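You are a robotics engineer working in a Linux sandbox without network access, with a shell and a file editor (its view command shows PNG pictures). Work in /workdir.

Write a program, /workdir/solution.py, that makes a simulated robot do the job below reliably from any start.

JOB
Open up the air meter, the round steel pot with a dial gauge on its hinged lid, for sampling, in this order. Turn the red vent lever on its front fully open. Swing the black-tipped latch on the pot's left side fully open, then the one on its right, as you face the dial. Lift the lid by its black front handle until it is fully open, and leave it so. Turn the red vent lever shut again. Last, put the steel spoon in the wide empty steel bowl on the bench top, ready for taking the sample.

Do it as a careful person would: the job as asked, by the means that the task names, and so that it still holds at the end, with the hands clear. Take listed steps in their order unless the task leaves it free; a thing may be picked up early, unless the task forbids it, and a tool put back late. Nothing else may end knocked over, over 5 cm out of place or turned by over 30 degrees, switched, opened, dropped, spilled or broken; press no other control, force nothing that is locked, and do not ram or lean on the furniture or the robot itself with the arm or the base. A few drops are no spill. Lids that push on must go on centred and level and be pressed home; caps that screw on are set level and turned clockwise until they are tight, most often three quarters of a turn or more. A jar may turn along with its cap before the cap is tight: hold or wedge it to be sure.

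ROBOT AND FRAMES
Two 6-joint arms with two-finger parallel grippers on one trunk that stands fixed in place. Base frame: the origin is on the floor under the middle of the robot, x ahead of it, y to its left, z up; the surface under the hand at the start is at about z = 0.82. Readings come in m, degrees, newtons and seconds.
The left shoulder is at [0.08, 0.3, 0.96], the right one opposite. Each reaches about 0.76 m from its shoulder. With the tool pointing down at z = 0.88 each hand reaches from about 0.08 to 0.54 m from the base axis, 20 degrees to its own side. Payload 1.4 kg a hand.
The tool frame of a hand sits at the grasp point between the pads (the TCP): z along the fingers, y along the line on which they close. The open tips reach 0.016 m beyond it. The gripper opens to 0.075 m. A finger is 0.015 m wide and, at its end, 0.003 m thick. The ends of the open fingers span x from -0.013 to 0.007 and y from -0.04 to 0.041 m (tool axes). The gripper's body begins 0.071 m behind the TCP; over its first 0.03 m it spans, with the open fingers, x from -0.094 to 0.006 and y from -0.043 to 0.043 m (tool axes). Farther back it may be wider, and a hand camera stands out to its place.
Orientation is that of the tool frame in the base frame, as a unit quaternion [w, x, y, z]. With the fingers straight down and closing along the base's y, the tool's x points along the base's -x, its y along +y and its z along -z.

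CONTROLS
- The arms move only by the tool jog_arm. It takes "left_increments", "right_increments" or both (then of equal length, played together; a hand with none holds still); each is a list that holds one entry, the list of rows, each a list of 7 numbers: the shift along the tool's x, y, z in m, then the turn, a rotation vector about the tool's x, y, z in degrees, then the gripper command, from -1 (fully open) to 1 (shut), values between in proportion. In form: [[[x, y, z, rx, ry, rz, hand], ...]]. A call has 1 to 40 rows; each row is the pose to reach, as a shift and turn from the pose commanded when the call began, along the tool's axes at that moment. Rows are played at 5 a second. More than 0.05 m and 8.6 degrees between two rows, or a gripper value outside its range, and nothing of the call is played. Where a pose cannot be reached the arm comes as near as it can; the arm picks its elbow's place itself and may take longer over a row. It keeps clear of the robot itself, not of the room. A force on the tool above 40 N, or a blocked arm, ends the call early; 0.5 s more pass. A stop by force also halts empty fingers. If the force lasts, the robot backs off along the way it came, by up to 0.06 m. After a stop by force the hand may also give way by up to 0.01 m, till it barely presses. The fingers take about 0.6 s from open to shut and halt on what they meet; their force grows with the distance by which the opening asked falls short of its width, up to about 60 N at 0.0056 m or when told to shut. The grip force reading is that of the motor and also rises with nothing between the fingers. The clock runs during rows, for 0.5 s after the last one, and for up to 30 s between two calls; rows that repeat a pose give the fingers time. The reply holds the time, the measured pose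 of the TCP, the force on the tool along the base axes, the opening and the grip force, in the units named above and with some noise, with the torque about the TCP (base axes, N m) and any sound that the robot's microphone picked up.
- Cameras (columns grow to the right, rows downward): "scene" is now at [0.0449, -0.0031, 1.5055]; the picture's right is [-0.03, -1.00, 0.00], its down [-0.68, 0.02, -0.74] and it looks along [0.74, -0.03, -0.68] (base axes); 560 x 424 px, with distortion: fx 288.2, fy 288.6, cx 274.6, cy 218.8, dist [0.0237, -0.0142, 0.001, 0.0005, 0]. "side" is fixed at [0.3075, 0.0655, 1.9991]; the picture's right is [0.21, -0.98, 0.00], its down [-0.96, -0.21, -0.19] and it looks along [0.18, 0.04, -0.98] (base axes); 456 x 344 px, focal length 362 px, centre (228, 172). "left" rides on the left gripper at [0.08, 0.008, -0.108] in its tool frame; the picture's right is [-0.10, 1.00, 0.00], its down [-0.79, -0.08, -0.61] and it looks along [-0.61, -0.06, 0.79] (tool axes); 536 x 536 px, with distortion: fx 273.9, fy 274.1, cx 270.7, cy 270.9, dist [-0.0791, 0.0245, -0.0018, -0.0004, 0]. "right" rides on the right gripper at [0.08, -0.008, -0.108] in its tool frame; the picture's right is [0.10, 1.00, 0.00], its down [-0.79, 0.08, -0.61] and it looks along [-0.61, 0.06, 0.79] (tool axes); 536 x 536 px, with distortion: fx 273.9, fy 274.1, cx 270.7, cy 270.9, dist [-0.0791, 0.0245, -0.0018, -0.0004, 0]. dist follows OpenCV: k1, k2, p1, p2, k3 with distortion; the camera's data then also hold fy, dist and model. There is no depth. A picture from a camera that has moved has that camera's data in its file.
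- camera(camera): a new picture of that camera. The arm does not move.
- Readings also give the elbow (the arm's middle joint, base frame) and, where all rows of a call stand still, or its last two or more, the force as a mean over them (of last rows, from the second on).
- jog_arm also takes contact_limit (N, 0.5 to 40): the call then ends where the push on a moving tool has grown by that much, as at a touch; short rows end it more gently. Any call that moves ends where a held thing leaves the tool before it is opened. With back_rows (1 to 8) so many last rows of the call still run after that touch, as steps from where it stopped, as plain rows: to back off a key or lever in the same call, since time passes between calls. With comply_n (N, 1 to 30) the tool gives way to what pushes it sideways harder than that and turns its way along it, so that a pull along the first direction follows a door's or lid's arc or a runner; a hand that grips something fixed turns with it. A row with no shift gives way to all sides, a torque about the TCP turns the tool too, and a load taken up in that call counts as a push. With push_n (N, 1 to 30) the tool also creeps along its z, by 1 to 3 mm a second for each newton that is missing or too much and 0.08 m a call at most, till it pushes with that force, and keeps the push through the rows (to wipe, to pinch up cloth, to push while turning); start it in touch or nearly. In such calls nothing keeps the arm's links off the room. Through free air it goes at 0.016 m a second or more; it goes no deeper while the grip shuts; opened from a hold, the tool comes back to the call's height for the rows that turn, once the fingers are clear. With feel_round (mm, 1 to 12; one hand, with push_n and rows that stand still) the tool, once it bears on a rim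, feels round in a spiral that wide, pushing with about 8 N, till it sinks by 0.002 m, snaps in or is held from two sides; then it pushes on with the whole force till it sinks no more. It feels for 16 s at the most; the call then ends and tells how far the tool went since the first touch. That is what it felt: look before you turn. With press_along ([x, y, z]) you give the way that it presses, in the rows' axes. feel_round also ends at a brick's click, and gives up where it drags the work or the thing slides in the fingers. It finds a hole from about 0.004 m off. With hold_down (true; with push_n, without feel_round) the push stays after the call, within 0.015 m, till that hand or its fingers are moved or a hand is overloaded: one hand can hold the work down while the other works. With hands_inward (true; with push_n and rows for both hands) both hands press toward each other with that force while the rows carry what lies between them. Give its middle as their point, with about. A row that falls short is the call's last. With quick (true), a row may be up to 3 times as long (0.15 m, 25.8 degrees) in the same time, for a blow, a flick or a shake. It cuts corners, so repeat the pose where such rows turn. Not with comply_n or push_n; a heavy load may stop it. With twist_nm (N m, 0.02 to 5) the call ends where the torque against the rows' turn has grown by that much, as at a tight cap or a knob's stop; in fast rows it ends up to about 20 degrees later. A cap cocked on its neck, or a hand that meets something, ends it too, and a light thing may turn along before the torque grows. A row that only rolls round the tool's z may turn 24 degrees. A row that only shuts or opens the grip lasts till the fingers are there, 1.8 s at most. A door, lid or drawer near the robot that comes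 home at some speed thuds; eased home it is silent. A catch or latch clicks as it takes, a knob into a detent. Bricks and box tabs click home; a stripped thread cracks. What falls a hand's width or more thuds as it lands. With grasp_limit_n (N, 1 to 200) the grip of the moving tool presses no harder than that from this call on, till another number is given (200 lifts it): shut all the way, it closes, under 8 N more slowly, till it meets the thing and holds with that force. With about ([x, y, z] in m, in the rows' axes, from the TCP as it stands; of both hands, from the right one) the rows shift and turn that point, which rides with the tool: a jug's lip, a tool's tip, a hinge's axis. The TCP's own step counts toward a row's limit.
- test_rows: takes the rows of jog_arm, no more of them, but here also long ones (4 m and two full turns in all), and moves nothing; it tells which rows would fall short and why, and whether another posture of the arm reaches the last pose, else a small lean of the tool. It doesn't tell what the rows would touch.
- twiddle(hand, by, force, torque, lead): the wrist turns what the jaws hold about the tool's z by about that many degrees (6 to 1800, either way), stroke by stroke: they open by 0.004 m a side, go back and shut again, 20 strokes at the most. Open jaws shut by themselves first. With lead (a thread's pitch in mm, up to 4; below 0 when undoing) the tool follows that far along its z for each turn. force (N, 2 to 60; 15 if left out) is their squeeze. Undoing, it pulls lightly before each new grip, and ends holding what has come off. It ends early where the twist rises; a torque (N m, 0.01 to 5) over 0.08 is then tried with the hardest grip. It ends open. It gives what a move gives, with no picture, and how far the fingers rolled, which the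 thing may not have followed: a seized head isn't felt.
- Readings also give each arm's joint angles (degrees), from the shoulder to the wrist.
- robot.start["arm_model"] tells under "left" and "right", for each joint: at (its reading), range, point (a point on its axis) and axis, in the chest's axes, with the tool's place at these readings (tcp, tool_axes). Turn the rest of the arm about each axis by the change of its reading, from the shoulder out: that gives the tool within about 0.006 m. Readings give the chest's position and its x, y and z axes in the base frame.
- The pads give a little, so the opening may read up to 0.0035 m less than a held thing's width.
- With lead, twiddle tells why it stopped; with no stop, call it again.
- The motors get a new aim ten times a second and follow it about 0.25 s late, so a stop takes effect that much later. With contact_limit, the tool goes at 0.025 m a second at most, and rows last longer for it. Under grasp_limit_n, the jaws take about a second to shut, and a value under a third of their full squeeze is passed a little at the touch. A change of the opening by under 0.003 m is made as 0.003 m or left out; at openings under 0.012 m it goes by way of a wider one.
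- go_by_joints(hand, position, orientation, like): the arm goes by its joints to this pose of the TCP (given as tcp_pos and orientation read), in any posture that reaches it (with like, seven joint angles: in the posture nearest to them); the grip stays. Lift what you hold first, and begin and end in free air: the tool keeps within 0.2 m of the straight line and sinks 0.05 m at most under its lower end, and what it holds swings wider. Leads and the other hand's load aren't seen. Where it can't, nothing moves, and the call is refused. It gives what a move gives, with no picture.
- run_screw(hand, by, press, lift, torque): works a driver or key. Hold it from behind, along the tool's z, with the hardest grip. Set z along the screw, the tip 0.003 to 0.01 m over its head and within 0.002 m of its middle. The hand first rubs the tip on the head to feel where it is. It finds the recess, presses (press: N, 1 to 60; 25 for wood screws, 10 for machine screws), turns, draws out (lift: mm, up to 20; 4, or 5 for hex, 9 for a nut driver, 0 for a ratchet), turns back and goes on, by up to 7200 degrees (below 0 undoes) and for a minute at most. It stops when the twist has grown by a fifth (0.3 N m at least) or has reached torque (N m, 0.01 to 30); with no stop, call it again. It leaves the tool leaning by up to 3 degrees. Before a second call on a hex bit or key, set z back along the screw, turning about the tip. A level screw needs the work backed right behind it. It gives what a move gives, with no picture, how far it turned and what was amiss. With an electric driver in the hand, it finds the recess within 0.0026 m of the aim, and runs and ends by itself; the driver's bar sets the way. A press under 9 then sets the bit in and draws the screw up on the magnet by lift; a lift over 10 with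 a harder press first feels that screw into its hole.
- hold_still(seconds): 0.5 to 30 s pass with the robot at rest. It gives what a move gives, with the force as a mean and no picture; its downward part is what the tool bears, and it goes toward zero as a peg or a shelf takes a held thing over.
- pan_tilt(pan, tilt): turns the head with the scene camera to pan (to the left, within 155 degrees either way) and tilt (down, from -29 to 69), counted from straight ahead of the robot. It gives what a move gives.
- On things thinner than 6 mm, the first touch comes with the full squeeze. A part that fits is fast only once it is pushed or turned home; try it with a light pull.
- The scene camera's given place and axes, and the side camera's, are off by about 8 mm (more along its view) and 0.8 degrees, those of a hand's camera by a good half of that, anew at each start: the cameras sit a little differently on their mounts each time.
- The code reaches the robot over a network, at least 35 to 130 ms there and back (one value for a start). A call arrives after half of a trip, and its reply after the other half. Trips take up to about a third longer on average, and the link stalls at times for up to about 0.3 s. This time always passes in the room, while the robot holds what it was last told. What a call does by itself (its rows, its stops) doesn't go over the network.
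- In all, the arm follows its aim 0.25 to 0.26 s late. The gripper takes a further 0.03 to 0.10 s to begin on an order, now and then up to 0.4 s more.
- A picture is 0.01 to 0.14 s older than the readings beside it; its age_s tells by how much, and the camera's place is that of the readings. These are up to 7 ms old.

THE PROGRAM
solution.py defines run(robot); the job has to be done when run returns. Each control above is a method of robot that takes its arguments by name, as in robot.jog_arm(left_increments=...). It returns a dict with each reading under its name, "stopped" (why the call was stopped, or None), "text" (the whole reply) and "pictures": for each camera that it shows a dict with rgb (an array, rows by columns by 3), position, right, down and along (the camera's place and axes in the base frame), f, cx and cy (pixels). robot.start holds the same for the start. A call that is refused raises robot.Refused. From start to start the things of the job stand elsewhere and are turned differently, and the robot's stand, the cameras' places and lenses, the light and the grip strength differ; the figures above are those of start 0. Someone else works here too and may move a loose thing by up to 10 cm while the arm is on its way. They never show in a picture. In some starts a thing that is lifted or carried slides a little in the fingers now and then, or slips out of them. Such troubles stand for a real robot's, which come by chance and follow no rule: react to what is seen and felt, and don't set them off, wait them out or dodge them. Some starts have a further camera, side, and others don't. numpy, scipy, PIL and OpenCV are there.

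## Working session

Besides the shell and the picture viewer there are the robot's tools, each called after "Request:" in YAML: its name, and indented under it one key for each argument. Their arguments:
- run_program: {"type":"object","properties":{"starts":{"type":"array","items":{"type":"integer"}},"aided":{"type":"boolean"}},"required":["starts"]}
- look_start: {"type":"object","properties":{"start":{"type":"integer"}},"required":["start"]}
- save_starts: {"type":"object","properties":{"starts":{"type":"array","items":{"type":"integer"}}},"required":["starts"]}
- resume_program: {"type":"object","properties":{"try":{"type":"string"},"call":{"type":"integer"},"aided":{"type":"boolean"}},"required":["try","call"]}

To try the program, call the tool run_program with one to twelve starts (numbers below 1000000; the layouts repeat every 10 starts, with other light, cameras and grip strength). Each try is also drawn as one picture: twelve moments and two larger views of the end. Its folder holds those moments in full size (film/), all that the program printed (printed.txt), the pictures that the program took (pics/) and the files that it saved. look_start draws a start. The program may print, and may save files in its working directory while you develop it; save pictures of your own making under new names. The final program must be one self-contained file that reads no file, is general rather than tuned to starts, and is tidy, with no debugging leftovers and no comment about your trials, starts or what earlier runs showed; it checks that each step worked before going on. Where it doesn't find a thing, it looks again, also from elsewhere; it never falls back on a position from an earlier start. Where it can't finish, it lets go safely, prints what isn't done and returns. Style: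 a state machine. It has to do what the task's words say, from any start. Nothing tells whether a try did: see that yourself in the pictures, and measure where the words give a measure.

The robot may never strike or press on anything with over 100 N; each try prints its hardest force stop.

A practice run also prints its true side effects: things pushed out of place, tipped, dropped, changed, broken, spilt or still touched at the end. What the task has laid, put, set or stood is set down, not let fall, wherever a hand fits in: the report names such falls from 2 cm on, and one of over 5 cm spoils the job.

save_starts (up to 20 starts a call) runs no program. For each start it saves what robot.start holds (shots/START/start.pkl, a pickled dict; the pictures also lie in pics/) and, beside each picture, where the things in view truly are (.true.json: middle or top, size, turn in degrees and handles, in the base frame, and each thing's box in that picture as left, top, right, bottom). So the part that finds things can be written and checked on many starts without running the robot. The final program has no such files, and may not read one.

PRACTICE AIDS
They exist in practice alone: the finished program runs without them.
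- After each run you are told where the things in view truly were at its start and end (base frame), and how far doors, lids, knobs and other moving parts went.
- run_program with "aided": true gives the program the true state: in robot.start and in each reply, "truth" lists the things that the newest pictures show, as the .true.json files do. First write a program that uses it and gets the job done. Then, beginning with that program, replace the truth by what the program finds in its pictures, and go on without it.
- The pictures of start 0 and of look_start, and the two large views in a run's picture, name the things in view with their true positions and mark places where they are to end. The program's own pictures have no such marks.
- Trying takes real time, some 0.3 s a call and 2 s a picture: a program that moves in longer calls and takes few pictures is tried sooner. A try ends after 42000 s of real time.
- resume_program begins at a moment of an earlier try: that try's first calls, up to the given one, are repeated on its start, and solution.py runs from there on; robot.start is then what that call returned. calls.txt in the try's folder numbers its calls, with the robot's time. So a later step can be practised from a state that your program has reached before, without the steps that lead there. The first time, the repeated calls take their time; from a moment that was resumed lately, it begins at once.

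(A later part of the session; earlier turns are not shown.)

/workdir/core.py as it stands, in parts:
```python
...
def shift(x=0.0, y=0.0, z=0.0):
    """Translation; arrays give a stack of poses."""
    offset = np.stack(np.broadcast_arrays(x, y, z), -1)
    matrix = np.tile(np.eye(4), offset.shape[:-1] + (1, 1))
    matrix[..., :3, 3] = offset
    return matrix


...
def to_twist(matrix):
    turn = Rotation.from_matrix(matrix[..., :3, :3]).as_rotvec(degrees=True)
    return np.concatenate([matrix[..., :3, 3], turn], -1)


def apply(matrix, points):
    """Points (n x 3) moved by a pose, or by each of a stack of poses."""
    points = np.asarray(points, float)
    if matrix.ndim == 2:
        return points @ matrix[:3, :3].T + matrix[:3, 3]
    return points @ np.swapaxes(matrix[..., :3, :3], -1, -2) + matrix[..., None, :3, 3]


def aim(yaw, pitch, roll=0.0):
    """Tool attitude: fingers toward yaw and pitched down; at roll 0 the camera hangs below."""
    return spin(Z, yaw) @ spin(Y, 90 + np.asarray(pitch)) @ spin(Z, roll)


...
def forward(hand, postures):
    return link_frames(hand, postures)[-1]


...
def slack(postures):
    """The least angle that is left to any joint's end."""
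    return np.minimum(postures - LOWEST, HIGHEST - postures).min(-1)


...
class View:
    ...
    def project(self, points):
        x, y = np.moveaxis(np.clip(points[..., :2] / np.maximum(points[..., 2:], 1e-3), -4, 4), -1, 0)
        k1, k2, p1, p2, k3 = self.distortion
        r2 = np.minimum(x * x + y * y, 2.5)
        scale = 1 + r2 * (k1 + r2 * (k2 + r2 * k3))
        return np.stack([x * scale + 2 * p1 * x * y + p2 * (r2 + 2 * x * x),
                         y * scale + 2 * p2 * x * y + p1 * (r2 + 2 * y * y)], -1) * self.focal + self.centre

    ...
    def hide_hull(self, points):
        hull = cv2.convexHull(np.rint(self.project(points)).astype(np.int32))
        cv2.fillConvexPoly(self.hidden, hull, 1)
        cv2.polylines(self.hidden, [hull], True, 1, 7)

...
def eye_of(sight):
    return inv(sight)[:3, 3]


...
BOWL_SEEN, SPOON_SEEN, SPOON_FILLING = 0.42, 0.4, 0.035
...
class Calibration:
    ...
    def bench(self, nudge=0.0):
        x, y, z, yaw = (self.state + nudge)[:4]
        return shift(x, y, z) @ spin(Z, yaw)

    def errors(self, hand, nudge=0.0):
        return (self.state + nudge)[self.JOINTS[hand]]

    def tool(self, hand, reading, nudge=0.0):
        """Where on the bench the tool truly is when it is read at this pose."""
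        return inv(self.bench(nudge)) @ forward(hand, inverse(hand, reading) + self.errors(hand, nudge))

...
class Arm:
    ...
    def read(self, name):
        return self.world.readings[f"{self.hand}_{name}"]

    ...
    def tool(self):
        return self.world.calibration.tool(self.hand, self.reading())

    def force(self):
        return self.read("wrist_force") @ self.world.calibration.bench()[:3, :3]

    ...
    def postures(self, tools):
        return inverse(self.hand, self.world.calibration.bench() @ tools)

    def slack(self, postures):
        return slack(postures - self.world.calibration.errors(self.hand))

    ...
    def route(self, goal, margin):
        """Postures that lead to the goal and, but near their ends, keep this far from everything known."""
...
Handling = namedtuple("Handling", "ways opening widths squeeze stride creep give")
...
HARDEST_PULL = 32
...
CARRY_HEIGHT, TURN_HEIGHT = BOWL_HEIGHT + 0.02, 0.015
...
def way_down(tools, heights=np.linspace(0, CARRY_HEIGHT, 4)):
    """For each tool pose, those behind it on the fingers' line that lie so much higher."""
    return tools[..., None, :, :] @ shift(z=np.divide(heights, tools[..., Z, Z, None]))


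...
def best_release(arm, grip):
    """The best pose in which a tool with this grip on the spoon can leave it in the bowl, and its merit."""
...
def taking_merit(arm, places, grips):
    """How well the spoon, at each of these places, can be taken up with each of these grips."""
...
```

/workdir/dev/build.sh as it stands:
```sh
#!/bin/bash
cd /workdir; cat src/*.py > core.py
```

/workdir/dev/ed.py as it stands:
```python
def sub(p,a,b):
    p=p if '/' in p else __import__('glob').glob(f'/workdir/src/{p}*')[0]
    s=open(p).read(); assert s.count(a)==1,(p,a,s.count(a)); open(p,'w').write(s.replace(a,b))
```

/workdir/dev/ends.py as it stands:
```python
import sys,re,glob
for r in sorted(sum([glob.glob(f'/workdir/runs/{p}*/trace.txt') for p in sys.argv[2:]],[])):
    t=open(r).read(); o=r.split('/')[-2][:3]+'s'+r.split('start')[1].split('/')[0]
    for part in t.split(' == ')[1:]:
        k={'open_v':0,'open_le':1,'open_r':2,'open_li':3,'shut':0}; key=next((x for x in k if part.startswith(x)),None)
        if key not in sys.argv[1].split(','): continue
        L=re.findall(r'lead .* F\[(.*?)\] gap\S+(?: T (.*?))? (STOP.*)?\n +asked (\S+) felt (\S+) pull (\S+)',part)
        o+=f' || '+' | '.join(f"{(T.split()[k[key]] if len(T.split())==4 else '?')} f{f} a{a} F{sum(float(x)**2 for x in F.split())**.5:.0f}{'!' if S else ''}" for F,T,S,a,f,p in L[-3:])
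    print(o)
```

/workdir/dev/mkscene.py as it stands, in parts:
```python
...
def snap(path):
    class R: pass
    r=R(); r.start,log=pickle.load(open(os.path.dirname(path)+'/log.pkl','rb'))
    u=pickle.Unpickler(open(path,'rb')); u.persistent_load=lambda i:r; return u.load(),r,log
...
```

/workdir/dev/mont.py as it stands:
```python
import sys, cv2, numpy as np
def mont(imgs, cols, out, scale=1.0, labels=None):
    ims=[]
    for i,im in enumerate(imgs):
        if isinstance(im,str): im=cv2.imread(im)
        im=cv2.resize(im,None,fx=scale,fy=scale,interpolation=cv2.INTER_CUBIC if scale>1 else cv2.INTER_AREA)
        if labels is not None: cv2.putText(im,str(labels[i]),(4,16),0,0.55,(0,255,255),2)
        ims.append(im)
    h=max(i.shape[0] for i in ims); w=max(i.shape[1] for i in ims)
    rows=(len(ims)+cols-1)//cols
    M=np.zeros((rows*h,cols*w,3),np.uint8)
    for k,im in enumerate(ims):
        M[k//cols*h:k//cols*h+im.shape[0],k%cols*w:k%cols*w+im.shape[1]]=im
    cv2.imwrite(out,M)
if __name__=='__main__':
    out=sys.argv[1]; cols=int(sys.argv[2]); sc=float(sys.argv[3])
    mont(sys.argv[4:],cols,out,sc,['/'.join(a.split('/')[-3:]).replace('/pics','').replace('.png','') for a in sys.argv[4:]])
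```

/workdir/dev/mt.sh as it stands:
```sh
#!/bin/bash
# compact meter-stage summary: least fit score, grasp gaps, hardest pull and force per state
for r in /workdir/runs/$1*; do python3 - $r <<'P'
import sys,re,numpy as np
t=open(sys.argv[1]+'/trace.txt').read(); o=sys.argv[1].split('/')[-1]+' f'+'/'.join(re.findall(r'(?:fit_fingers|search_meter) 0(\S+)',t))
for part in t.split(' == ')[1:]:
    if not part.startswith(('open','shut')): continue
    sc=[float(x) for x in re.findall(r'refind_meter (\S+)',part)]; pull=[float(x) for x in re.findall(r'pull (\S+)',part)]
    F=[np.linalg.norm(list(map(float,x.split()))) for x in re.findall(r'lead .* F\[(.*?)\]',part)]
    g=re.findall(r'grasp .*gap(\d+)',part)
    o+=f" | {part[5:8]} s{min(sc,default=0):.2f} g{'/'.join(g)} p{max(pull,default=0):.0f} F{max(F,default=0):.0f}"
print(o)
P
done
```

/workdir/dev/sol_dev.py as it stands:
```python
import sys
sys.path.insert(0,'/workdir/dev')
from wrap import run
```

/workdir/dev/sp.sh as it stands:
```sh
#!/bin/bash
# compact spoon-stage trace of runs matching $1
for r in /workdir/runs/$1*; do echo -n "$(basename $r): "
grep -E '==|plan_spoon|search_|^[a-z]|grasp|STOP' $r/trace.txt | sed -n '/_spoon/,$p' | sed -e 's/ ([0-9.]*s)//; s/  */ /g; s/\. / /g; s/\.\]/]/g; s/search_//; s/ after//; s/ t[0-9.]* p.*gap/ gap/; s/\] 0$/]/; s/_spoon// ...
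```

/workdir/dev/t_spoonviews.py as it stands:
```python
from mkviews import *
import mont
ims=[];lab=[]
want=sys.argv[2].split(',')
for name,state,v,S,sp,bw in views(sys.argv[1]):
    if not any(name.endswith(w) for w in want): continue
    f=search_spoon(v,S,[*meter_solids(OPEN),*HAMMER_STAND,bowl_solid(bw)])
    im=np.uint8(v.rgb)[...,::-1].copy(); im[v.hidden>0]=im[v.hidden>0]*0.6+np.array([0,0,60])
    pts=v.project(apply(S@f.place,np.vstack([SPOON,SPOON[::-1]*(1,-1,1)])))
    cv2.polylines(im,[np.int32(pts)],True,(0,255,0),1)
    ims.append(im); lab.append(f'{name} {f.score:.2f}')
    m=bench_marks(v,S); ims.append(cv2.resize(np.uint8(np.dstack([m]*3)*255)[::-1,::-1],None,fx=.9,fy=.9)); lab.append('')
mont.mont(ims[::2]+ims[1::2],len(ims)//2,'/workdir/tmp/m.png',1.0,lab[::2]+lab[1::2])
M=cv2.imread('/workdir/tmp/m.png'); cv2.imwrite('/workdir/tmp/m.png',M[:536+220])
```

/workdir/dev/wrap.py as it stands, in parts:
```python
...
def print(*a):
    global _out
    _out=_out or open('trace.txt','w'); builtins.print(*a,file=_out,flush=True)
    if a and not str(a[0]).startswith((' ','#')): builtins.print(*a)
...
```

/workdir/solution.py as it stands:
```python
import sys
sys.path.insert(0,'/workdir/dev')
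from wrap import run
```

View /workdir/tmp/m.png

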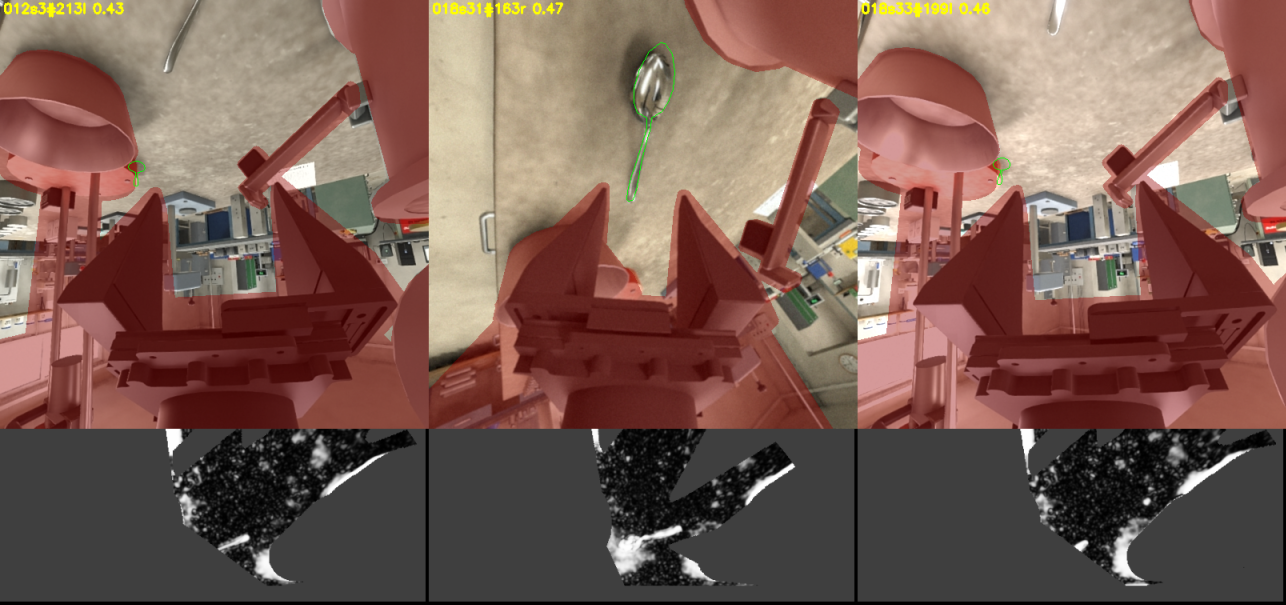

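```bash
cd /workdir && PYTHONPATH=dev python - <<'E'
from ed import sub
sub('e_','''    def hide_hull(self, points):
        hull = cv2.convexHull(np.rint(self.project(points)).astype(np.int32))
        cv2.fillConvexPoly(self.hidden, hull, 1)
        cv2.polylines(self.hidden, [hull], True, 1, 7)
''','''    def hide_hull(self, points, margin=3):
        hull = cv2.convexHull(np.rint(self.project(points)).astype(np.int32))
        cv2.fillConvexPoly(self.hidden, hull, 1)
        cv2.polylines(self.hidden, [hull], True, 1, 2 * margin + 1)
''')
sub('e_','''        for solid in solids:
            corners = apply(sight, solid.corners())
            if (corners[:, Z] > 0.02).any():
                self.hide_hull(corners[corners[:, Z] > 0.02])
''','''        margin = int(0.01 * self.focal[0] / max(eye_of(sight)[Z], 0.22))
        for solid in solids:
            corners = apply(sight, solid.corners())
            if (corners[:, Z] > 0.02).any():
                self.hide_hull(corners[corners[:, Z] > 0.02], margin)
''')
sub('f_','''    oddness = detail / (15 * np.median(detail[known]) + 1e-9) + (off_hue / (3.5 * np.median(off_hue[known]) + 1e-6)) ** 4
''','''    far = np.minimum(norm(cells, axis=-1) / 0.6, 1)  # from close by the detail tells enough, and shadows shift the hue
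    oddness = (detail / (15 * np.median(detail[known]) + 1e-9)
               + (far * off_hue / (3.5 * np.median(off_hue[known]) + 1e-6)) ** 4)
''')
E
grep -n "hide_solids" src/*.py; dev/build.sh; cd dev; time python t_spoonbench.py '*' 12
```

```text
src/e_vision.py:60:    def hide_solids(self, sight, solids):
src/f_loose.py:88:    view.hide_solids(sight, solids)
src/j_job.py:227:        view.hide_solids(sight, meter_solids(self.world.angles))
115 true; median 0.5838137205446936
018s33#197l find T 0.36 [0.26, 0.46] sh0.74 el0.85 [-101. -194.]
014s28#170r take T 0.40 [0.35, 0.44] sh0.59 el0.76 [ -28. -243.]
018s39#185r chec T 0.41 [0.41, 0.42] sh0.92 el0.78 [-144. -256.]
018s31#160r insp T 0.42 [0.41, 0.42] sh0.81 el0.69 [ -45. -236.]
018s39#189r insp T 0.42 [0.39, 0.45] sh0.85 el0.79 [-144. -256.]
014s29#162r insp T 0.43 [0.43, 0.44] sh0.83 el0.74 [-127. -236.]
018s31#172r insp T 0.44 [0.43, 0.45] sh0.80 el0.69 [ -44. -236.]
012s3#210s reco T 0.44 [0.54, 0.35] sh1.00 el0.71 [ -76. -220.]
018s39#161r insp T 0.45 [0.47, 0.43] sh0.90 el0.76 [-129. -245.]
018s39#192r take T 0.45 [0.44, 0.46] sh1.00 el0.74 [-141. -253.]
018s39#194r take T 0.46 [0.47, 0.44] sh1.00 el0.69 [-140. -252.]
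012s3#216s reco T 0.46 [0.52, 0.4] sh1.00 el0.71 [ -80. -223.]
47 false winners
018s31#195r chec F 0.37 [0.31, 0.43] sh0.78 el0.41 [234. -52.]
018s33#197l find F 0.35 [0.28, 0.42] sh1.00 el0.35 [-174. -788.]
018s39#212r chec F 0.34 [0.26, 0.41] sh0.78 el0.40 [240. -52.]
012s0#189r chec F 0.34 [0.18, 0.49] sh0.85 el0.44 [239. -52.]
018s34#182l chec F 0.33 [0.27, 0.4] sh1.00 el0.36 [-178. -786.]
018s30#210r chec F 0.33 [0.18, 0.47] sh0.87 el0.44 [239. -56.]
018s35#195s chec F 0.31 [0.32, 0.3] sh1.00 el0.74 [ 10. 273.]
012s4#188l chec F 0.31 [0.16, 0.45] sh1.00 el0.54 [-180. -568.]
012s3#289l chec F 0.30 [0.25, 0.35] sh1.00 el0.38 [ 247. -472.]
012s3#261l find F 0.29 [0.23, 0.35] sh1.00 el0.68 [ 22. 250.]
018s38#189s chec F 0.29 [0.33, 0.26] sh1.00 el0.74 [  9. 271.]
018s33#159l insp F 0.29 [0.32, 0.26] sh0.97 el0.39 [ 239. -508.]
real	3m53.493s
user	7m34.294s
sys	0m4.064s
```

```bash
cd /workdir/dev && python t_spoonviews.py '01[48]_start*[189]' 's39#192r,s31#160r,s28#170r'; python - <<'E'
import cv2
M=cv2.imread('/workdir/tmp/m.png'); cv2.imwrite('/workdir/tmp/m.png',cv2.resize(M,None,fx=.85,fy=.85,interpolation=cv2.INTER_AREA))
E
```

```text
(no output)
```

View /workdir/tmp/m.png

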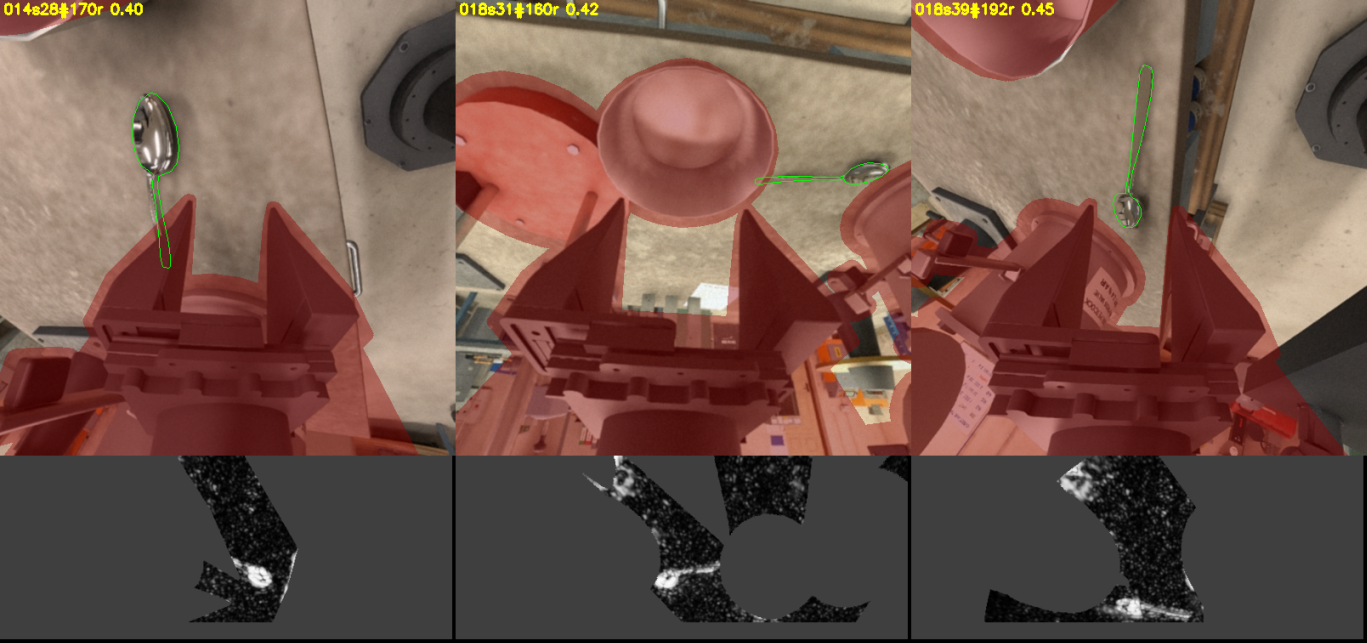

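```bash
cd /workdir && PYTHONPATH=dev python - <<'E'
from ed import sub
sub('f_','''BOWL_SEEN, SPOON_SEEN, SPOON_FILLING = 0.42, 0.4, 0.035
''','''BOWL_SEEN, SPOON_SEEN, SPOON_SEEN_AGAIN, SPOON_FILLING = 0.42, 0.4, 0.32, 0.035
MOVED = 0.02  # a thing that is seen this far from its noted place has been moved
''')
sub('j_','''MOVED = 0.02  # a thing that is seen this far from its noted place has been moved

''','')
sub('f_','''def peaks(scores''','''def has_moved(noted, seen):
    move = to_twist(inv(noted) @ seen)
    return norm(move[:3]) > MOVED or norm(move[3:]) > 12


def peaks(scores''')
sub('g_','''        if score > SPOON_SEEN:
            self.spoon = place
        return score > SPOON_SEEN
''','''        seen_again = score > SPOON_SEEN_AGAIN and self.spoon is not None and not has_moved(self.spoon, place)
        if score > SPOON_SEEN or seen_again:
            self.spoon = place
        return self.spoon is place is not None
''')
sub('g_','''        seen_again = score > SPOON_SEEN_AGAIN and self.spoon is not None and not has_moved(self.spoon, place)
        if score > SPOON_SEEN or seen_again:
            self.spoon = place
        return self.spoon is place is not None
''','''        expected = score > 0 and self.spoon is not None and not has_moved(self.spoon, place)
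        seen = score > (SPOON_SEEN_AGAIN if expected else SPOON_SEEN)
        if seen:
            self.spoon = place
        return seen
''')
sub('j_','''            moved = to_twist(inv(planned_for) @ world.spoon)
            if norm(moved[:3]) > MOVED or norm(moved[3:]) > 12 or taking_merit(arm, world.spoon, grip[None]) < 0:
''','''            if has_moved(planned_for, world.spoon) or taking_merit(arm, world.spoon, grip[None]) < 0:
''')
sub('h_','''LID = Handling(lid_ways, 0.034, (0.006, 0.017), 30, 5, 0.6, 2.5)''','''LID = Handling(lid_ways, 0.034, (0.006, 0.017), 24, 5, 0.6, 2.5)''')
sub('h_','''    return bar @ aim(yaw, 0, roll)[:, None] @ shift(0.005, 0, -0.004), (yaw / 30) ** 2 + (shut_pitch - open_pitch) / 100
''','''    grips = aim(yaw, 0, roll) @ shift(0.005, 0, -0.006)
    return bar @ grips[:, None], (yaw / 30) ** 2 + (shut_pitch - open_pitch) / 100
''')
sub('h_','''            halted = sense * (goal - felt) < 0.3 * stride and sense * (felt - before) < 0.15 * creep
            resisted = sense * (goal - felt) <= 0 and -along[-1] @ self.arm.force() > pull + 10
            at_stop = overrun and (halted or resisted)
            slipped = self.arm.read("finger_gap") < self.handling.widths[0]
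            if at_stop or sense * (felt - goal) > overrun or slipped or pull > HARDEST_PULL or not unhindered:
                break
''','''            beyond = sense * (felt - goal)
            halted = beyond > -0.3 * stride and sense * (felt - before) < 0.15 * creep
            resisted = beyond > 0 and -along[-1] @ self.arm.force() > pull + 10
            stretched = beyond > 0 and self.arm.slack(self.arm.postures(self.arm.tool())) < 5
            arrived = beyond > overrun or (overrun and (halted or resisted or stretched))
            slipped = self.arm.read("finger_gap") < self.handling.widths[0]
            if arrived or slipped or pull > HARDEST_PULL or not unhindered:
                break
''')
E
dev/build.sh; cat dev/fake.py; cp dev/sol_dev.py solution.py
```

```text
"""kinematic stand-in robot for checking plans offline (no pictures)"""
from util import *
import core
class Fake:
    class Refused(Exception): pass
    def __init__(s,n):
        s.start=pickle.load(open(f'/workdir/shots/{n}/start.pkl','rb')); s.d={k:v for k,v in s.start.items() if k not in('pictures','arm_model')}; s.T={h:read_pose(s.d,h) for h in ARM_BASES}; s.width=0.016; s.rows=0
    def put(s,h,T):
        s.T[h]=T; s.d=dict(s.d); s.d[h+'_tcp_pos']=T[:3,3].tolist(); s.d[h+'_orientation']=np.roll(Rotation.from_matrix(T[:3,:3]).as_quat(),1).tolist(); return s.d
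    def jog_arm(s,**kw):
        h=next(k[:-11] for k in kw if k.endswith('_increments')); rows=kw[h+'_increments'][0]; s.rows+=len(rows)
        d=s.put(h,s.T[h]@from_twist(np.array(rows[-1][:6]))); d[h+'_finger_gap']=max((1-rows[-1][6])*.0375,s.width); return d
    def go_by_joints(s,**kw): return s.d
    def pan_tilt(s,**kw): return s.d
if __name__=='__main__':
  from explore import STANDS
  STANDS.update({'-45':shift(.516,-.657,.82)@spin(Z,-45),'-.1':shift(.58,-.1,.82),'.3':shift(.6,.3,.82),'0':shift(.55,0,.82)})
  for name,B in STANDS.items():
    r=Fake(3 if name=='45' else 0); job=Job(r); job.world.calibration.state[:4]=(*B[:3,3],to_twist(B)[5])
    for a in job.arms: a.fold_up(); a.mount=a.mount._replace(score=1)
    Arm.look_at=lambda s,p:setattr(s,'calibrated',True) or True; core.print=lambda *a:None
    for part,hd,goal in [('vent lever',LEVER,90),('left latch',SHUT_LATCH,28),('left latch',LOOSE_LATCH,60),('right latch',SHUT_LATCH,28),('right latch',LOOSE_LATCH,60),('lid',LID,80),('vent lever',LEVER,0)]:
        t=time.time(); n=r.rows
        try:
            r.width=np.mean(hd.widths); w=choose_way(job.world,part,hd,goal,job.arms); a0=job.world.angles[part]; job.work(part,hd,goal,(goal-15,goal+15)); job.world.angles[part]=22 if goal==28 else goal
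            q=w.arm.postures(w.tools([a0,goal]))
            print(name,part[:3],w.arm.hand[0],w.number,r.rows-n,'%.1fs'%(time.time()-t),end=' | ' if goal else '\n')
        except Setback as e: print(name,part,'FAIL',e); job.world.angles[part]=goal
```

Request:
run_program:
  starts: [33,34,43]
  aided: true

```text
start 33: the program ran to its end; ended at 366 s after 199 calls; force stops 0; side effects: none; picture: runs/019_start33/film.png
truly, at the start (base frame, m): air content meter petcock middle [0.415, 0.557, 0.983], turned to 0.0 degrees (shut 0.0, open 90.0); air content meter left clamp middle [0.422, 0.752, 1.016], turned to 0.0 degrees (shut 0.0, open 60.0); air content meter right clamp middle [0.611, 0.563, 1.016], turned to 0.0 degrees (shut 0.0, open 60.0); air content meter lid middle [0.515, 0.654, 1.082], turned to -0.0 degrees (shut 0.0, open 80.0); sampling spoon middle [0.614, 0.497, 0.829], turned -139.0 degrees; weighing bowl middle [0.765, 0.277, 0.86], turned -45.0 degrees; rag middle [0.356, 0.865, 0.826], its own corners [[0.316, 0.896, 0.821], [0.304, 0.795, 0.821], [0.383, 0.785, 0.821], [0.445, 0.907, 0.821]], 68% lying open; air content meter main valve button middle [0.442, 0.675, 1.095], slid to -0.0 (shut 0.0, open 0.004); island south first drawer middle [0.486, 0.627, 0.673], slid to 0.0 (shut 0.0, open 0.26)
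truly, at the end (base frame, m): air content meter petcock middle [0.415, 0.557, 0.983], turned to -0.0 degrees (shut 0.0, open 90.0); air content meter left clamp middle [0.387, 0.787, 0.969], turned to 60.0 degrees (shut 0.0, open 60.0); air content meter right clamp middle [0.646, 0.528, 0.969], turned to 60.0 degrees (shut 0.0, open 60.0); air content meter lid middle [0.613, 0.752, 1.194], turned to 80.0 degrees (shut 0.0, open 80.0); sampling spoon middle [0.783, 0.275, 0.872], turned 162.0 degrees; weighing bowl middle [0.761, 0.276, 0.86], turned -46.0 degrees
truly, parts that move: air content meter petcock turns from 0 (shut) to 90 (open) degrees: 0 at the start, 0 to 90 on the way, -0 at the end; air content meter left clamp turns from 0 (shut) to 60 (open) degrees: 0 at the start, 0 to 60 on the way, 60 at the end; air content meter right clamp turns from 0 (shut) to 60 (open) degrees: 0 at the start, 0 to 60 on the way, 60 at the end; air content meter lid turns from 0 (shut) to 80 (open) degrees: -0 at the start, -0 to 80 on the way, 80 at the end; air content meter main valve button slides from 0 (shut) to 4 (open) mm: -0 at the start, -0 to -0 on the way, -0 at the end; island south first drawer slides from 0 (shut) to 260 (open) mm: 0 at the start, 0 to 0 on the way, 0 at the end; air content meter pump lever turns from -28 (shut) to 0 (open) degrees: -28 at the start, -28 to -28 on the way, -28 at the end; air content meter gauge needle turns from 0 (shut) to 270 (open) degrees: -0 at the start, -0 to -0 on the way, 0 at the end
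The air meter is open, its vent is shut and the spoon is in the bowl.

start 34: the program ran to its end; ended at 332 s after 189 calls; force stops 0; side effects: none; picture: runs/019_start34/film.png
truly, at the start (base frame, m): air content meter petcock middle [0.415, 0.557, 0.983], turned to 0.0 degrees (shut 0.0, open 90.0); air content meter left clamp middle [0.422, 0.752, 1.016], turned to 0.0 degrees (shut 0.0, open 60.0); air content meter right clamp middle [0.611, 0.563, 1.016], turned to 0.0 degrees (shut 0.0, open 60.0); air content meter lid middle [0.515, 0.654, 1.082], turned to -0.0 degrees (shut 0.0, open 80.0); sampling spoon middle [0.643, 0.419, 0.829], turned -128.0 degrees; weighing bowl middle [0.801, 0.31, 0.86], turned -137.0 degrees; rag middle [0.356, 0.865, 0.826], its own corners [[0.316, 0.896, 0.821], [0.304, 0.795, 0.821], [0.383, 0.785, 0.821], [0.445, 0.907, 0.821]], 68% lying open; air content meter main valve button middle [0.442, 0.675, 1.095], slid to -0.0 (shut 0.0, open 0.004); island south first drawer middle [0.486, 0.627, 0.673], slid to 0.0 (shut 0.0, open 0.26)
truly, at the end (base frame, m): air content meter petcock middle [0.415, 0.557, 0.983], turned to -0.0 degrees (shut 0.0, open 90.0); air content meter left clamp middle [0.387, 0.787, 0.969], turned to 60.0 degrees (shut 0.0, open 60.0); air content meter right clamp middle [0.646, 0.528, 0.969], turned to 60.0 degrees (shut 0.0, open 60.0); air content meter lid middle [0.613, 0.752, 1.194], turned to 80.0 degrees (shut 0.0, open 80.0); sampling spoon middle [0.819, 0.324, 0.872], turned -178.0 degrees; weighing bowl middle [0.799, 0.311, 0.86], turned -138.0 degrees
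truly, parts that move: air content meter petcock turns from 0 (shut) to 90 (open) degrees: 0 at the start, 0 to 90 on the way, -0 at the end; air content meter left clamp turns from 0 (shut) to 60 (open) degrees: 0 at the start, 0 to 60 on the way, 60 at the end; air content meter right clamp turns from 0 (shut) to 60 (open) degrees: 0 at the start, 0 to 60 on the way, 60 at the end; air content meter lid turns from 0 (shut) to 80 (open) degrees: -0 at the start, -0 to 80 on the way, 80 at the end; air content meter main valve button slides from 0 (shut) to 4 (open) mm: -0 at the start, -0 to -0 on the way, -0 at the end; island south first drawer slides from 0 (shut) to 260 (open) mm: 0 at the start, 0 to 0 on the way, 0 at the end; air content meter pump lever turns from -28 (shut) to 0 (open) degrees: -28 at the start, -28 to -28 on the way, -28 at the end; air content meter gauge needle turns from 0 (shut) to 270 (open) degrees: -0 at the start, -0 to -0 on the way, -0 at the end
The air meter is open, its vent is shut and the spoon is in the bowl.

start 43: the program ran to its end; ended at 369 s after 205 calls; force stops 0; side effects: none; picture: runs/019_start43/film.png
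truly, at the start (base frame, m): air content meter petcock middle [0.415, 0.557, 0.983], turned to 0.0 degrees (shut 0.0, open 90.0); air content meter left clamp middle [0.422, 0.752, 1.016], turned to 0.0 degrees (shut 0.0, open 60.0); air content meter right clamp middle [0.611, 0.563, 1.016], turned to 0.0 degrees (shut 0.0, open 60.0); air content meter lid middle [0.515, 0.654, 1.082], turned to -0.0 degrees (shut 0.0, open 80.0); sampling spoon middle [0.614, 0.497, 0.829], turned -139.0 degrees; weighing bowl middle [0.765, 0.277, 0.86], turned -45.0 degrees; rag middle [0.356, 0.865, 0.826], its own corners [[0.316, 0.896, 0.821], [0.304, 0.795, 0.821], [0.383, 0.785, 0.821], [0.445, 0.907, 0.821]], 68% lying open; air content meter main valve button middle [0.442, 0.675, 1.095], slid to -0.0 (shut 0.0, open 0.004); island south first drawer middle [0.486, 0.627, 0.673], slid to 0.0 (shut 0.0, open 0.26)
truly, at the end (base frame, m): air content meter petcock middle [0.415, 0.557, 0.983], turned to -0.0 degrees (shut 0.0, open 90.0); air content meter left clamp middle [0.387, 0.787, 0.969], turned to 60.0 degrees (shut 0.0, open 60.0); air content meter right clamp middle [0.646, 0.528, 0.969], turned to 60.0 degrees (shut 0.0, open 60.0); air content meter lid middle [0.613, 0.752, 1.194], turned to 80.0 degrees (shut 0.0, open 80.0); sampling spoon middle [0.789, 0.272, 0.874], turned 161.0 degrees; weighing bowl middle [0.762, 0.276, 0.86], turned -46.0 degrees
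truly, parts that move: air content meter petcock turns from 0 (shut) to 90 (open) degrees: 0 at the start, 0 to 90 on the way, -0 at the end; air content meter left clamp turns from 0 (shut) to 60 (open) degrees: 0 at the start, 0 to 60 on the way, 60 at the end; air content meter right clamp turns from 0 (shut) to 60 (open) degrees: 0 at the start, 0 to 60 on the way, 60 at the end; air content meter lid turns from 0 (shut) to 80 (open) degrees: -0 at the start, -0 to 80 on the way, 80 at the end; air content meter main valve button slides from 0 (shut) to 4 (open) mm: -0 at the start, -0 to -0 on the way, -0 at the end; island south first drawer slides from 0 (shut) to 260 (open) mm: 0 at the start, 0 to 0 on the way, 0 at the end; air content meter pump lever turns from -28 (shut) to 0 (open) degrees: -28 at the start, -28 to -28 on the way, -28 at the end; air content meter gauge needle turns from 0 (shut) to 270 (open) degrees: -0 at the start, -0 to -0 on the way, -0 at the end
The air meter is open, its vent is shut and the spoon is in the bowl.
```

```bash
cd /workdir; python dev/ends.py open_li 019; dev/mt.sh 019; dev/sp.sh 019; python - <<'E'
import pickle,numpy as np
for s in (33,34,43):
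    st,log=pickle.load(open(f'runs/019_start{s}/log.pkl','rb'))
    for i,(n,kw,d) in enumerate(log):
        if n=='jog_arm' and d['left_joint angles'][3]<45 and d['left_finger_gap']<.02: print(s,i+1,d['left_joint angles'][3],d['left_wrist_force'],d['left_finger_gap'],(d['stopped'] or '')[:90])
E
```

```text
019s33 || 70.9 f72.1 a71.4 F7 | 76.4 f77.7 a77.1 F15 | 79.8 f81.1 a80.6 F11
019s34 || 70.4 f70.9 a70.5 F9 | 75.7 f76.3 a75.9 F11 | 80.0 f80.8 a80.6 F24
019s43 || 74.7 f75.7 a75.4 F12 | 79.8 f80.9 a80.6 F13 | 80.0 f81.6 a81.5 F20
019_start33 f.83/.86 | ven s0.80 g16 p3 F10 | lef s0.77 g29/47 p8 F15 | rig s0.80 g29/47 p7 F20 | lid s0.76 g11 p13 F15 | ven s0.80 g16 p1 F9
019_start34 f.82/.84 | ven s0.81 g16 p2 F8 | lef s0.77 g28/47 p8 F14 | rig s0.76 g29/47 p8 F16 | lid s0.78 g11 p13 F24 | ven s0.86 g16 p1 F11
019_start43 f.84/.86 | ven s0.80 g16 p4 F8 | lef s0.81 g29/47 p9 F14 | rig s0.73 g29/47 p7 F21 | lid s0.78 g11 p13 F20 | ven s0.85 g16 p2 F9
019_start33:  == find 149; bowl 0.79 [-99 -441]; spoon 0.61 [-41 -181] 176; == inspect_bowl 152; bowl 0.77 [-93 -446]; == take 154; plan 3.1 left s8 lean0 tilt45 f1 [-81 -181] 146; bowl 0.21 [-152 -292]; spoon 0.61 [-42 -181] 177; bowl 0.00 None; spoon 0.49 [-45 -180] 178;#164 grasp l gap5.6/31 tilt12; == turn 164; == take 169; plan 4.4 left s-14 lean-12 tilt27 f1 None; bowl 0.54 [-92 -437]; spoon 0.59 [-77 -188] 148; bowl 0.11 [-141 -134]; spoon 0.55 [-71 -187] 148;#181 grasp l gap7.7/37 tilt13; == lay 181; bowl 0.22 [-128 -542]; bowl 0.68 [-100 -439]; bowl 0.00 None; == check_bowl 193; bowl 0.71 [-96 -442]; == check_meter 196;
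019_start34:  == find 156; bowl 0.74 [-50 -445]; spoon 0.52 [-78 -262] -170; == inspect_bowl 159; bowl 0.83 [-45 -447]; == take 161; plan 2.9 left s-14 lean25 tilt27 f1 None; bowl 0.22 [-14 -385]; spoon 0.56 [-77 -258] -171; bowl 0.13 [-162 -194]; spoon 0.58 [-76 -258] -172;#171 grasp l gap2.0/34 tilt63; == lay 171; bowl 0.33 [-36 -466]; bowl 0.50 [-52 -441]; bowl 0.00 None; == check_bowl 183; bowl 0.78 [-44 -446]; == check_meter 186;
019_start43:  == find 155; bowl 0.79 [-99 -442]; spoon 0.62 [-38 -183] 176; == inspect_bowl 158; bowl 0.73 [-95 -446]; == take 160; plan 2.9 left s9 lean-12 tilt36 f1 [-78 -223] 116; bowl 0.20 [-36 -272]; spoon 0.55 [-39 -181] 177; bowl 0.00 None; spoon 0.51 [-46 -181] 177;#170 grasp l gap5.6/31 tilt12; == turn 170; == take 175; plan 4.6 left s-14 lean-12 tilt27 f1 None; bowl 0.30 [-85 -406]; spoon 0.68 [-76 -231] 118; bowl 0.12 [-113 -191]; spoon 0.67 [-75 -232] 118;#187 grasp l gap7.5/41 tilt13; == lay 187; bowl 0.19 [17 -393]; bowl 0.59 [-101 -442]; bowl 0.00 None; == check_bowl 199; bowl 0.65 [-96 -441]; == check_meter 202;
33 125 36.2 [-6.9, -7.5, -5.0] 0.0113 
33 126 36.3 [8.5, 6.7, 5.5] 0.0113 
34 131 40.8 [-15.9, -14.9, -8.6] 0.0117 
34 132 40.9 [3.3, 1.5, 2.0] 0.0116 
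34 173 40.1 [-10.0, -0.5, -1.6] 0.002 
43 129 38.7 [-7.7, -8.7, -4.5] 0.0117 
43 130 34.5 [-14.3, -12.8, -7.2] 0.0114 
43 131 34.8 [4.4, 4.1, 4.4] 0.0112 
```

```bash
cd /workdir/dev && cat t_cover.py; cat > t_edge.py <<'E'
from mkscene import *
core.print=lambda *a:None
for run in sorted(glob.glob(f'../runs/{sys.argv[1]}*')):
    for p in sorted(glob.glob(run+'/snap_lay*')):
        job,r,log=snap(p); w=job.world; _,arm,grip,_=job.plan
        rel,m=best_release(arm,grip)
        lift=way_down(w.spoon@grip)@inv(grip)
        arm.command=forward(arm.hand,arm.postures(way_down(w.spoon@grip)[-1])-w.calibration.errors(arm.hand)); arm.trim=np.zeros(3)
        q=arm.route(arm.postures(shift(z=CARRY_HEIGHT)@rel),0.035)
        S=inv(w.calibration.bench())@forward(arm.hand,q)@inv(grip)
        f=lambda T:(apply(T,[.02,0,.01])*1000).round().astype(int)
        print(run[-7:],'lift',f(lift[0]),f(lift[-1]),'route',len(q),*f(S[np.linspace(0,len(S)-1,5).astype(int)[1:]]))
E
python t_edge.py 018
```

```text
from t_grip import *
def short(job,turns=0):
    w=job.world
    try: m,arm,g,pl=plan_spoon(job.arms,turns<4)
    except Setback as e: return 'NONE'
    o=f"{m:.1f} {arm.hand[0]} {gname(g)}"
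    if pl is None:
        tool,m=best_release(arm,g); R=tool@inv(g); q=arm.postures(tool)
        return o+f" | sl {np.degrees(np.arcsin(-R[2,0])):.0f} ro {np.degrees(np.arctan2(R[2,1],R[2,2])):.0f} a{arm.clearance(q,w.solids_and_bowl()+[BENCH])*1000:.0f} sp{arm.slack(q):.0f}"
    o+=f" TURN {to_twist(inv(w.spoon)@pl)[5]:.0f} > "; w.spoon=pl; return o+short(job,turns+1)
def ok(w):
    return spoon_room(w.spoon,w.solids_and_bowl())>0.0 and apply(w.spoon,SPOON[3:])[:,0].min()>BENCH_FRONT-.0 and norm(w.spoon[:2,3]-w.bowl[:2])>0.09 and distance(w.solids(),w.bowl[None])[0]>BOWL_FOOT+.01 and w.bowl[0]>BENCH_FRONT+.07
mode,seed,n=sys.argv[1],int(sys.argv[2]),int(sys.argv[3]); rng=np.random.default_rng(seed)
for i in range(n):
    s=int(rng.choice(eval(sys.argv[4]))); job=setup(s); w=job.world; sp,bw=w.spoon,w.bowl
    while 1:
        w.spoon,w.bowl=sp,bw
        if mode=='new':
            w.spoon=shift(rng.uniform(-.13,-.04),rng.uniform(-.26,-.18))@spin(Z,rng.uniform(0,360)); w.bowl=np.array([rng.uniform(-.095,0),rng.uniform(-.45,-.385),0])
        else:
            d=apply(spin(Z,rng.uniform(0,360)),[rng.uniform(.04,.1),0,0])
            if mode=='spoon': w.spoon=pose(d)@sp@spin(Z,rng.uniform(-20,20))
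            else: w.bowl=bw+d
        if ok(w): break
    far=min(norm((apply(w.calibration.bench(),w.bowl)-b)[:2]) for b in ARM_BASES.values())
    print(s,(w.spoon[:2,3]*1000).round(),'%.0f'%to_twist(w.spoon)[5],(w.bowl[:2]*1000).round(),'%.3f'%far,short(job),flush=True)
start30 lift [ -38 -260   10] [ -71 -259  111] route 12 [[ -56 -303  125]
 [ -62 -306  122]
 [ -68 -307  119]
 [ -74 -305  115]] [[ -41 -342  141]
 [ -46 -345  139]
 [ -53 -346  135]
 [ -59 -344  131]] [[ -27 -384  151]
 [ -32 -387  148]
 [ -39 -388  144]
 [ -45 -387  141]] [[ -15 -428  158]
 [ -21 -431  155]
 [ -27 -432  151]
 [ -33 -430  147]]
start30 lift [ -61 -270   10] [ -95 -266  111] route 11 [[ -72 -312  126]
 [ -78 -315  122]
 [ -82 -315  120]
 [ -88 -313  116]] [[ -48 -356  145]
 [ -55 -358  142]
 [ -59 -359  139]
 [ -65 -357  136]] [[ -34 -385  149]
 [ -40 -388  146]
 [ -45 -388  143]
 [ -51 -387  140]] [[ -16 -431  157]
 [ -22 -434  153]
 [ -27 -434  151]
 [ -32 -433  147]]
start31 lift [ -46 -219   10] [ -91 -234  111] route 8 [[ -93 -289  133]
 [ -96 -289  130]
 [ -97 -290  126]
 [ -99 -291  123]] [[ -90 -341  146]
 [ -93 -342  143]
 [ -95 -343  139]
 [ -96 -344  136]] [[ -85 -393  150]
 [ -88 -394  147]
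 [ -89 -395  144]
 [ -91 -396  141]] [[ -85 -447  156]
 [ -87 -447  153]
 [ -89 -448  150]
 [ -90 -450  146]]
start32 lift [ -35 -195   10] [ -86 -205  111] route 15 [[ -96 -295  140]
 [-100 -288  137]
 [-106 -284  133]
 [-114 -282  128]] [[ -65 -341  155]
 [ -69 -334  151]
 [ -75 -330  148]
 [ -83 -328  143]] [[ -29 -368  159]
 [ -34 -360  156]
 [ -39 -357  153]
 [ -47 -355  148]] [[  15 -406  160]
 [  11 -399  157]
 [   5 -395  154]
 [  -3 -393  149]]
start33 lift [ -93 -174   10] [-145 -151  111] route 14 [[-142 -165  172]
 [-142 -164  167]
 [-142 -163  162]
 [-140 -164  156]] [[-110 -250  173]
 [-111 -249  168]
 [-110 -248  163]
 [-109 -249  157]] [[ -94 -335  175]
 [ -94 -334  170]
 [ -94 -334  166]
 [ -92 -334  160]] [[ -99 -441  180]
 [ -99 -440  175]
 [ -98 -440  171]
 [ -97 -441  165]]
start33 lift [-120 -165   10] [-169 -136  111] route 13 [[-132 -202  164]
 [-132 -202  159]
 [-132 -202  155]
 [-131 -203  150]] [[-106 -284  168]
 [-106 -284  164]
 [-106 -284  159]
 [-105 -285  155]] [[ -95 -365  173]
 [ -95 -364  168]
 [ -95 -364  164]
 [ -94 -365  160]] [[ -99 -440  178]
 [ -99 -440  173]
 [ -99 -440  169]
 [ -98 -441  165]]
start34 lift [ -94 -259   10] [-158 -221  111] route 20 [[-166 -186  139]
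 [-165 -182  134]
 [-164 -181  129]
 [-162 -182  124]] [[-131 -216  171]
 [-130 -212  166]
 [-129 -211  161]
 [-127 -212  156]] [[ -72 -337  183]
 [ -72 -332  178]
 [ -71 -332  173]
 [ -69 -332  168]] [[ -57 -446  186]
 [ -57 -441  181]
 [ -56 -441  176]
 [ -54 -442  171]]
start35 lift [-143 -203   10] [-143 -203  111] route 15 [[-167 -193  171]
 [-172 -195  166]
 [-174 -198  163]
 [-175 -202  160]] [[-118 -268  165]
 [-122 -270  160]
 [-124 -272  157]
 [-126 -277  154]] [[ -89 -335  161]
 [ -94 -337  156]
 [ -96 -340  153]
 [ -97 -344  150]] [[ -66 -437  158]
 [ -70 -439  153]
 [ -72 -442  149]
 [ -74 -446  146]]
start36 lift [-130 -207   10] [-136 -232  111] route 15 [[-155 -244  140]
 [-161 -239  138]
 [-163 -237  134]
 [-164 -233  129]] [[-171 -259  166]
 [-177 -254  163]
 [-179 -252  159]
 [-180 -248  154]] [[-109 -322  161]
 [-115 -317  159]
 [-117 -314  155]
 [-118 -310  149]] [[ -56 -428  165]
 [ -61 -423  162]
 [ -63 -421  158]
 [ -64 -417  153]]
start37 lift [ -55 -256   10] [ -88 -258  111] route 10 [[-101 -297  138]
 [-104 -300  135]
 [-107 -301  133]
 [-114 -302  129]] [[ -99 -327  148]
 [-102 -330  146]
 [-105 -331  143]
 [-112 -332  140]] [[ -89 -367  150]
 [ -92 -369  147]
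 [ -96 -371  145]
 [-102 -372  141]] [[ -82 -428  155]
 [ -85 -430  152]
 [ -88 -432  150]
 [ -95 -433  146]]
start38 lift [-107 -255   10] [-126 -245  111] route 11 [[-121 -271  125]
 [-125 -267  121]
 [-127 -264  117]
 [-128 -262  117]] [[-108 -316  146]
 [-112 -312  142]
 [-113 -308  138]
 [-114 -306  138]] [[ -96 -367  164]
 [-100 -363  159]
 [-102 -359  156]
 [-103 -357  156]] [[ -84 -445  154]
 [ -89 -441  150]
 [ -90 -437  146]
 [ -91 -436  146]]
start39 lift [-123 -216   10] [-127 -241  111] route 26 [[-102 -290  123]
 [ -99 -305  120]
 [-106 -318  116]
 [-123 -323  111]] [[ -94 -322  134]
 [ -91 -337  131]
 [ -98 -350  127]
 [-114 -355  122]] [[ -86 -356  146]
 [ -82 -370  143]
 [ -89 -383  139]
 [-106 -388  134]] [[ -76 -400  159]
 [ -73 -414  156]
 [ -80 -427  152]
 [ -96 -432  147]]
start39 lift [-136 -233   10] [-187 -253  111] route 10 [[-153 -311  138]
 [-155 -309  135]
 [-158 -308  131]
 [-163 -308  127]] [[-128 -350  145]
 [-131 -348  142]
 [-133 -347  138]
 [-138 -348  134]] [[-108 -391  152]
 [-110 -389  148]
 [-113 -388  145]
 [-118 -388  140]] [[ -86 -454  159]
 [ -88 -451  155]
 [ -91 -450  152]
 [ -96 -451  147]]
```

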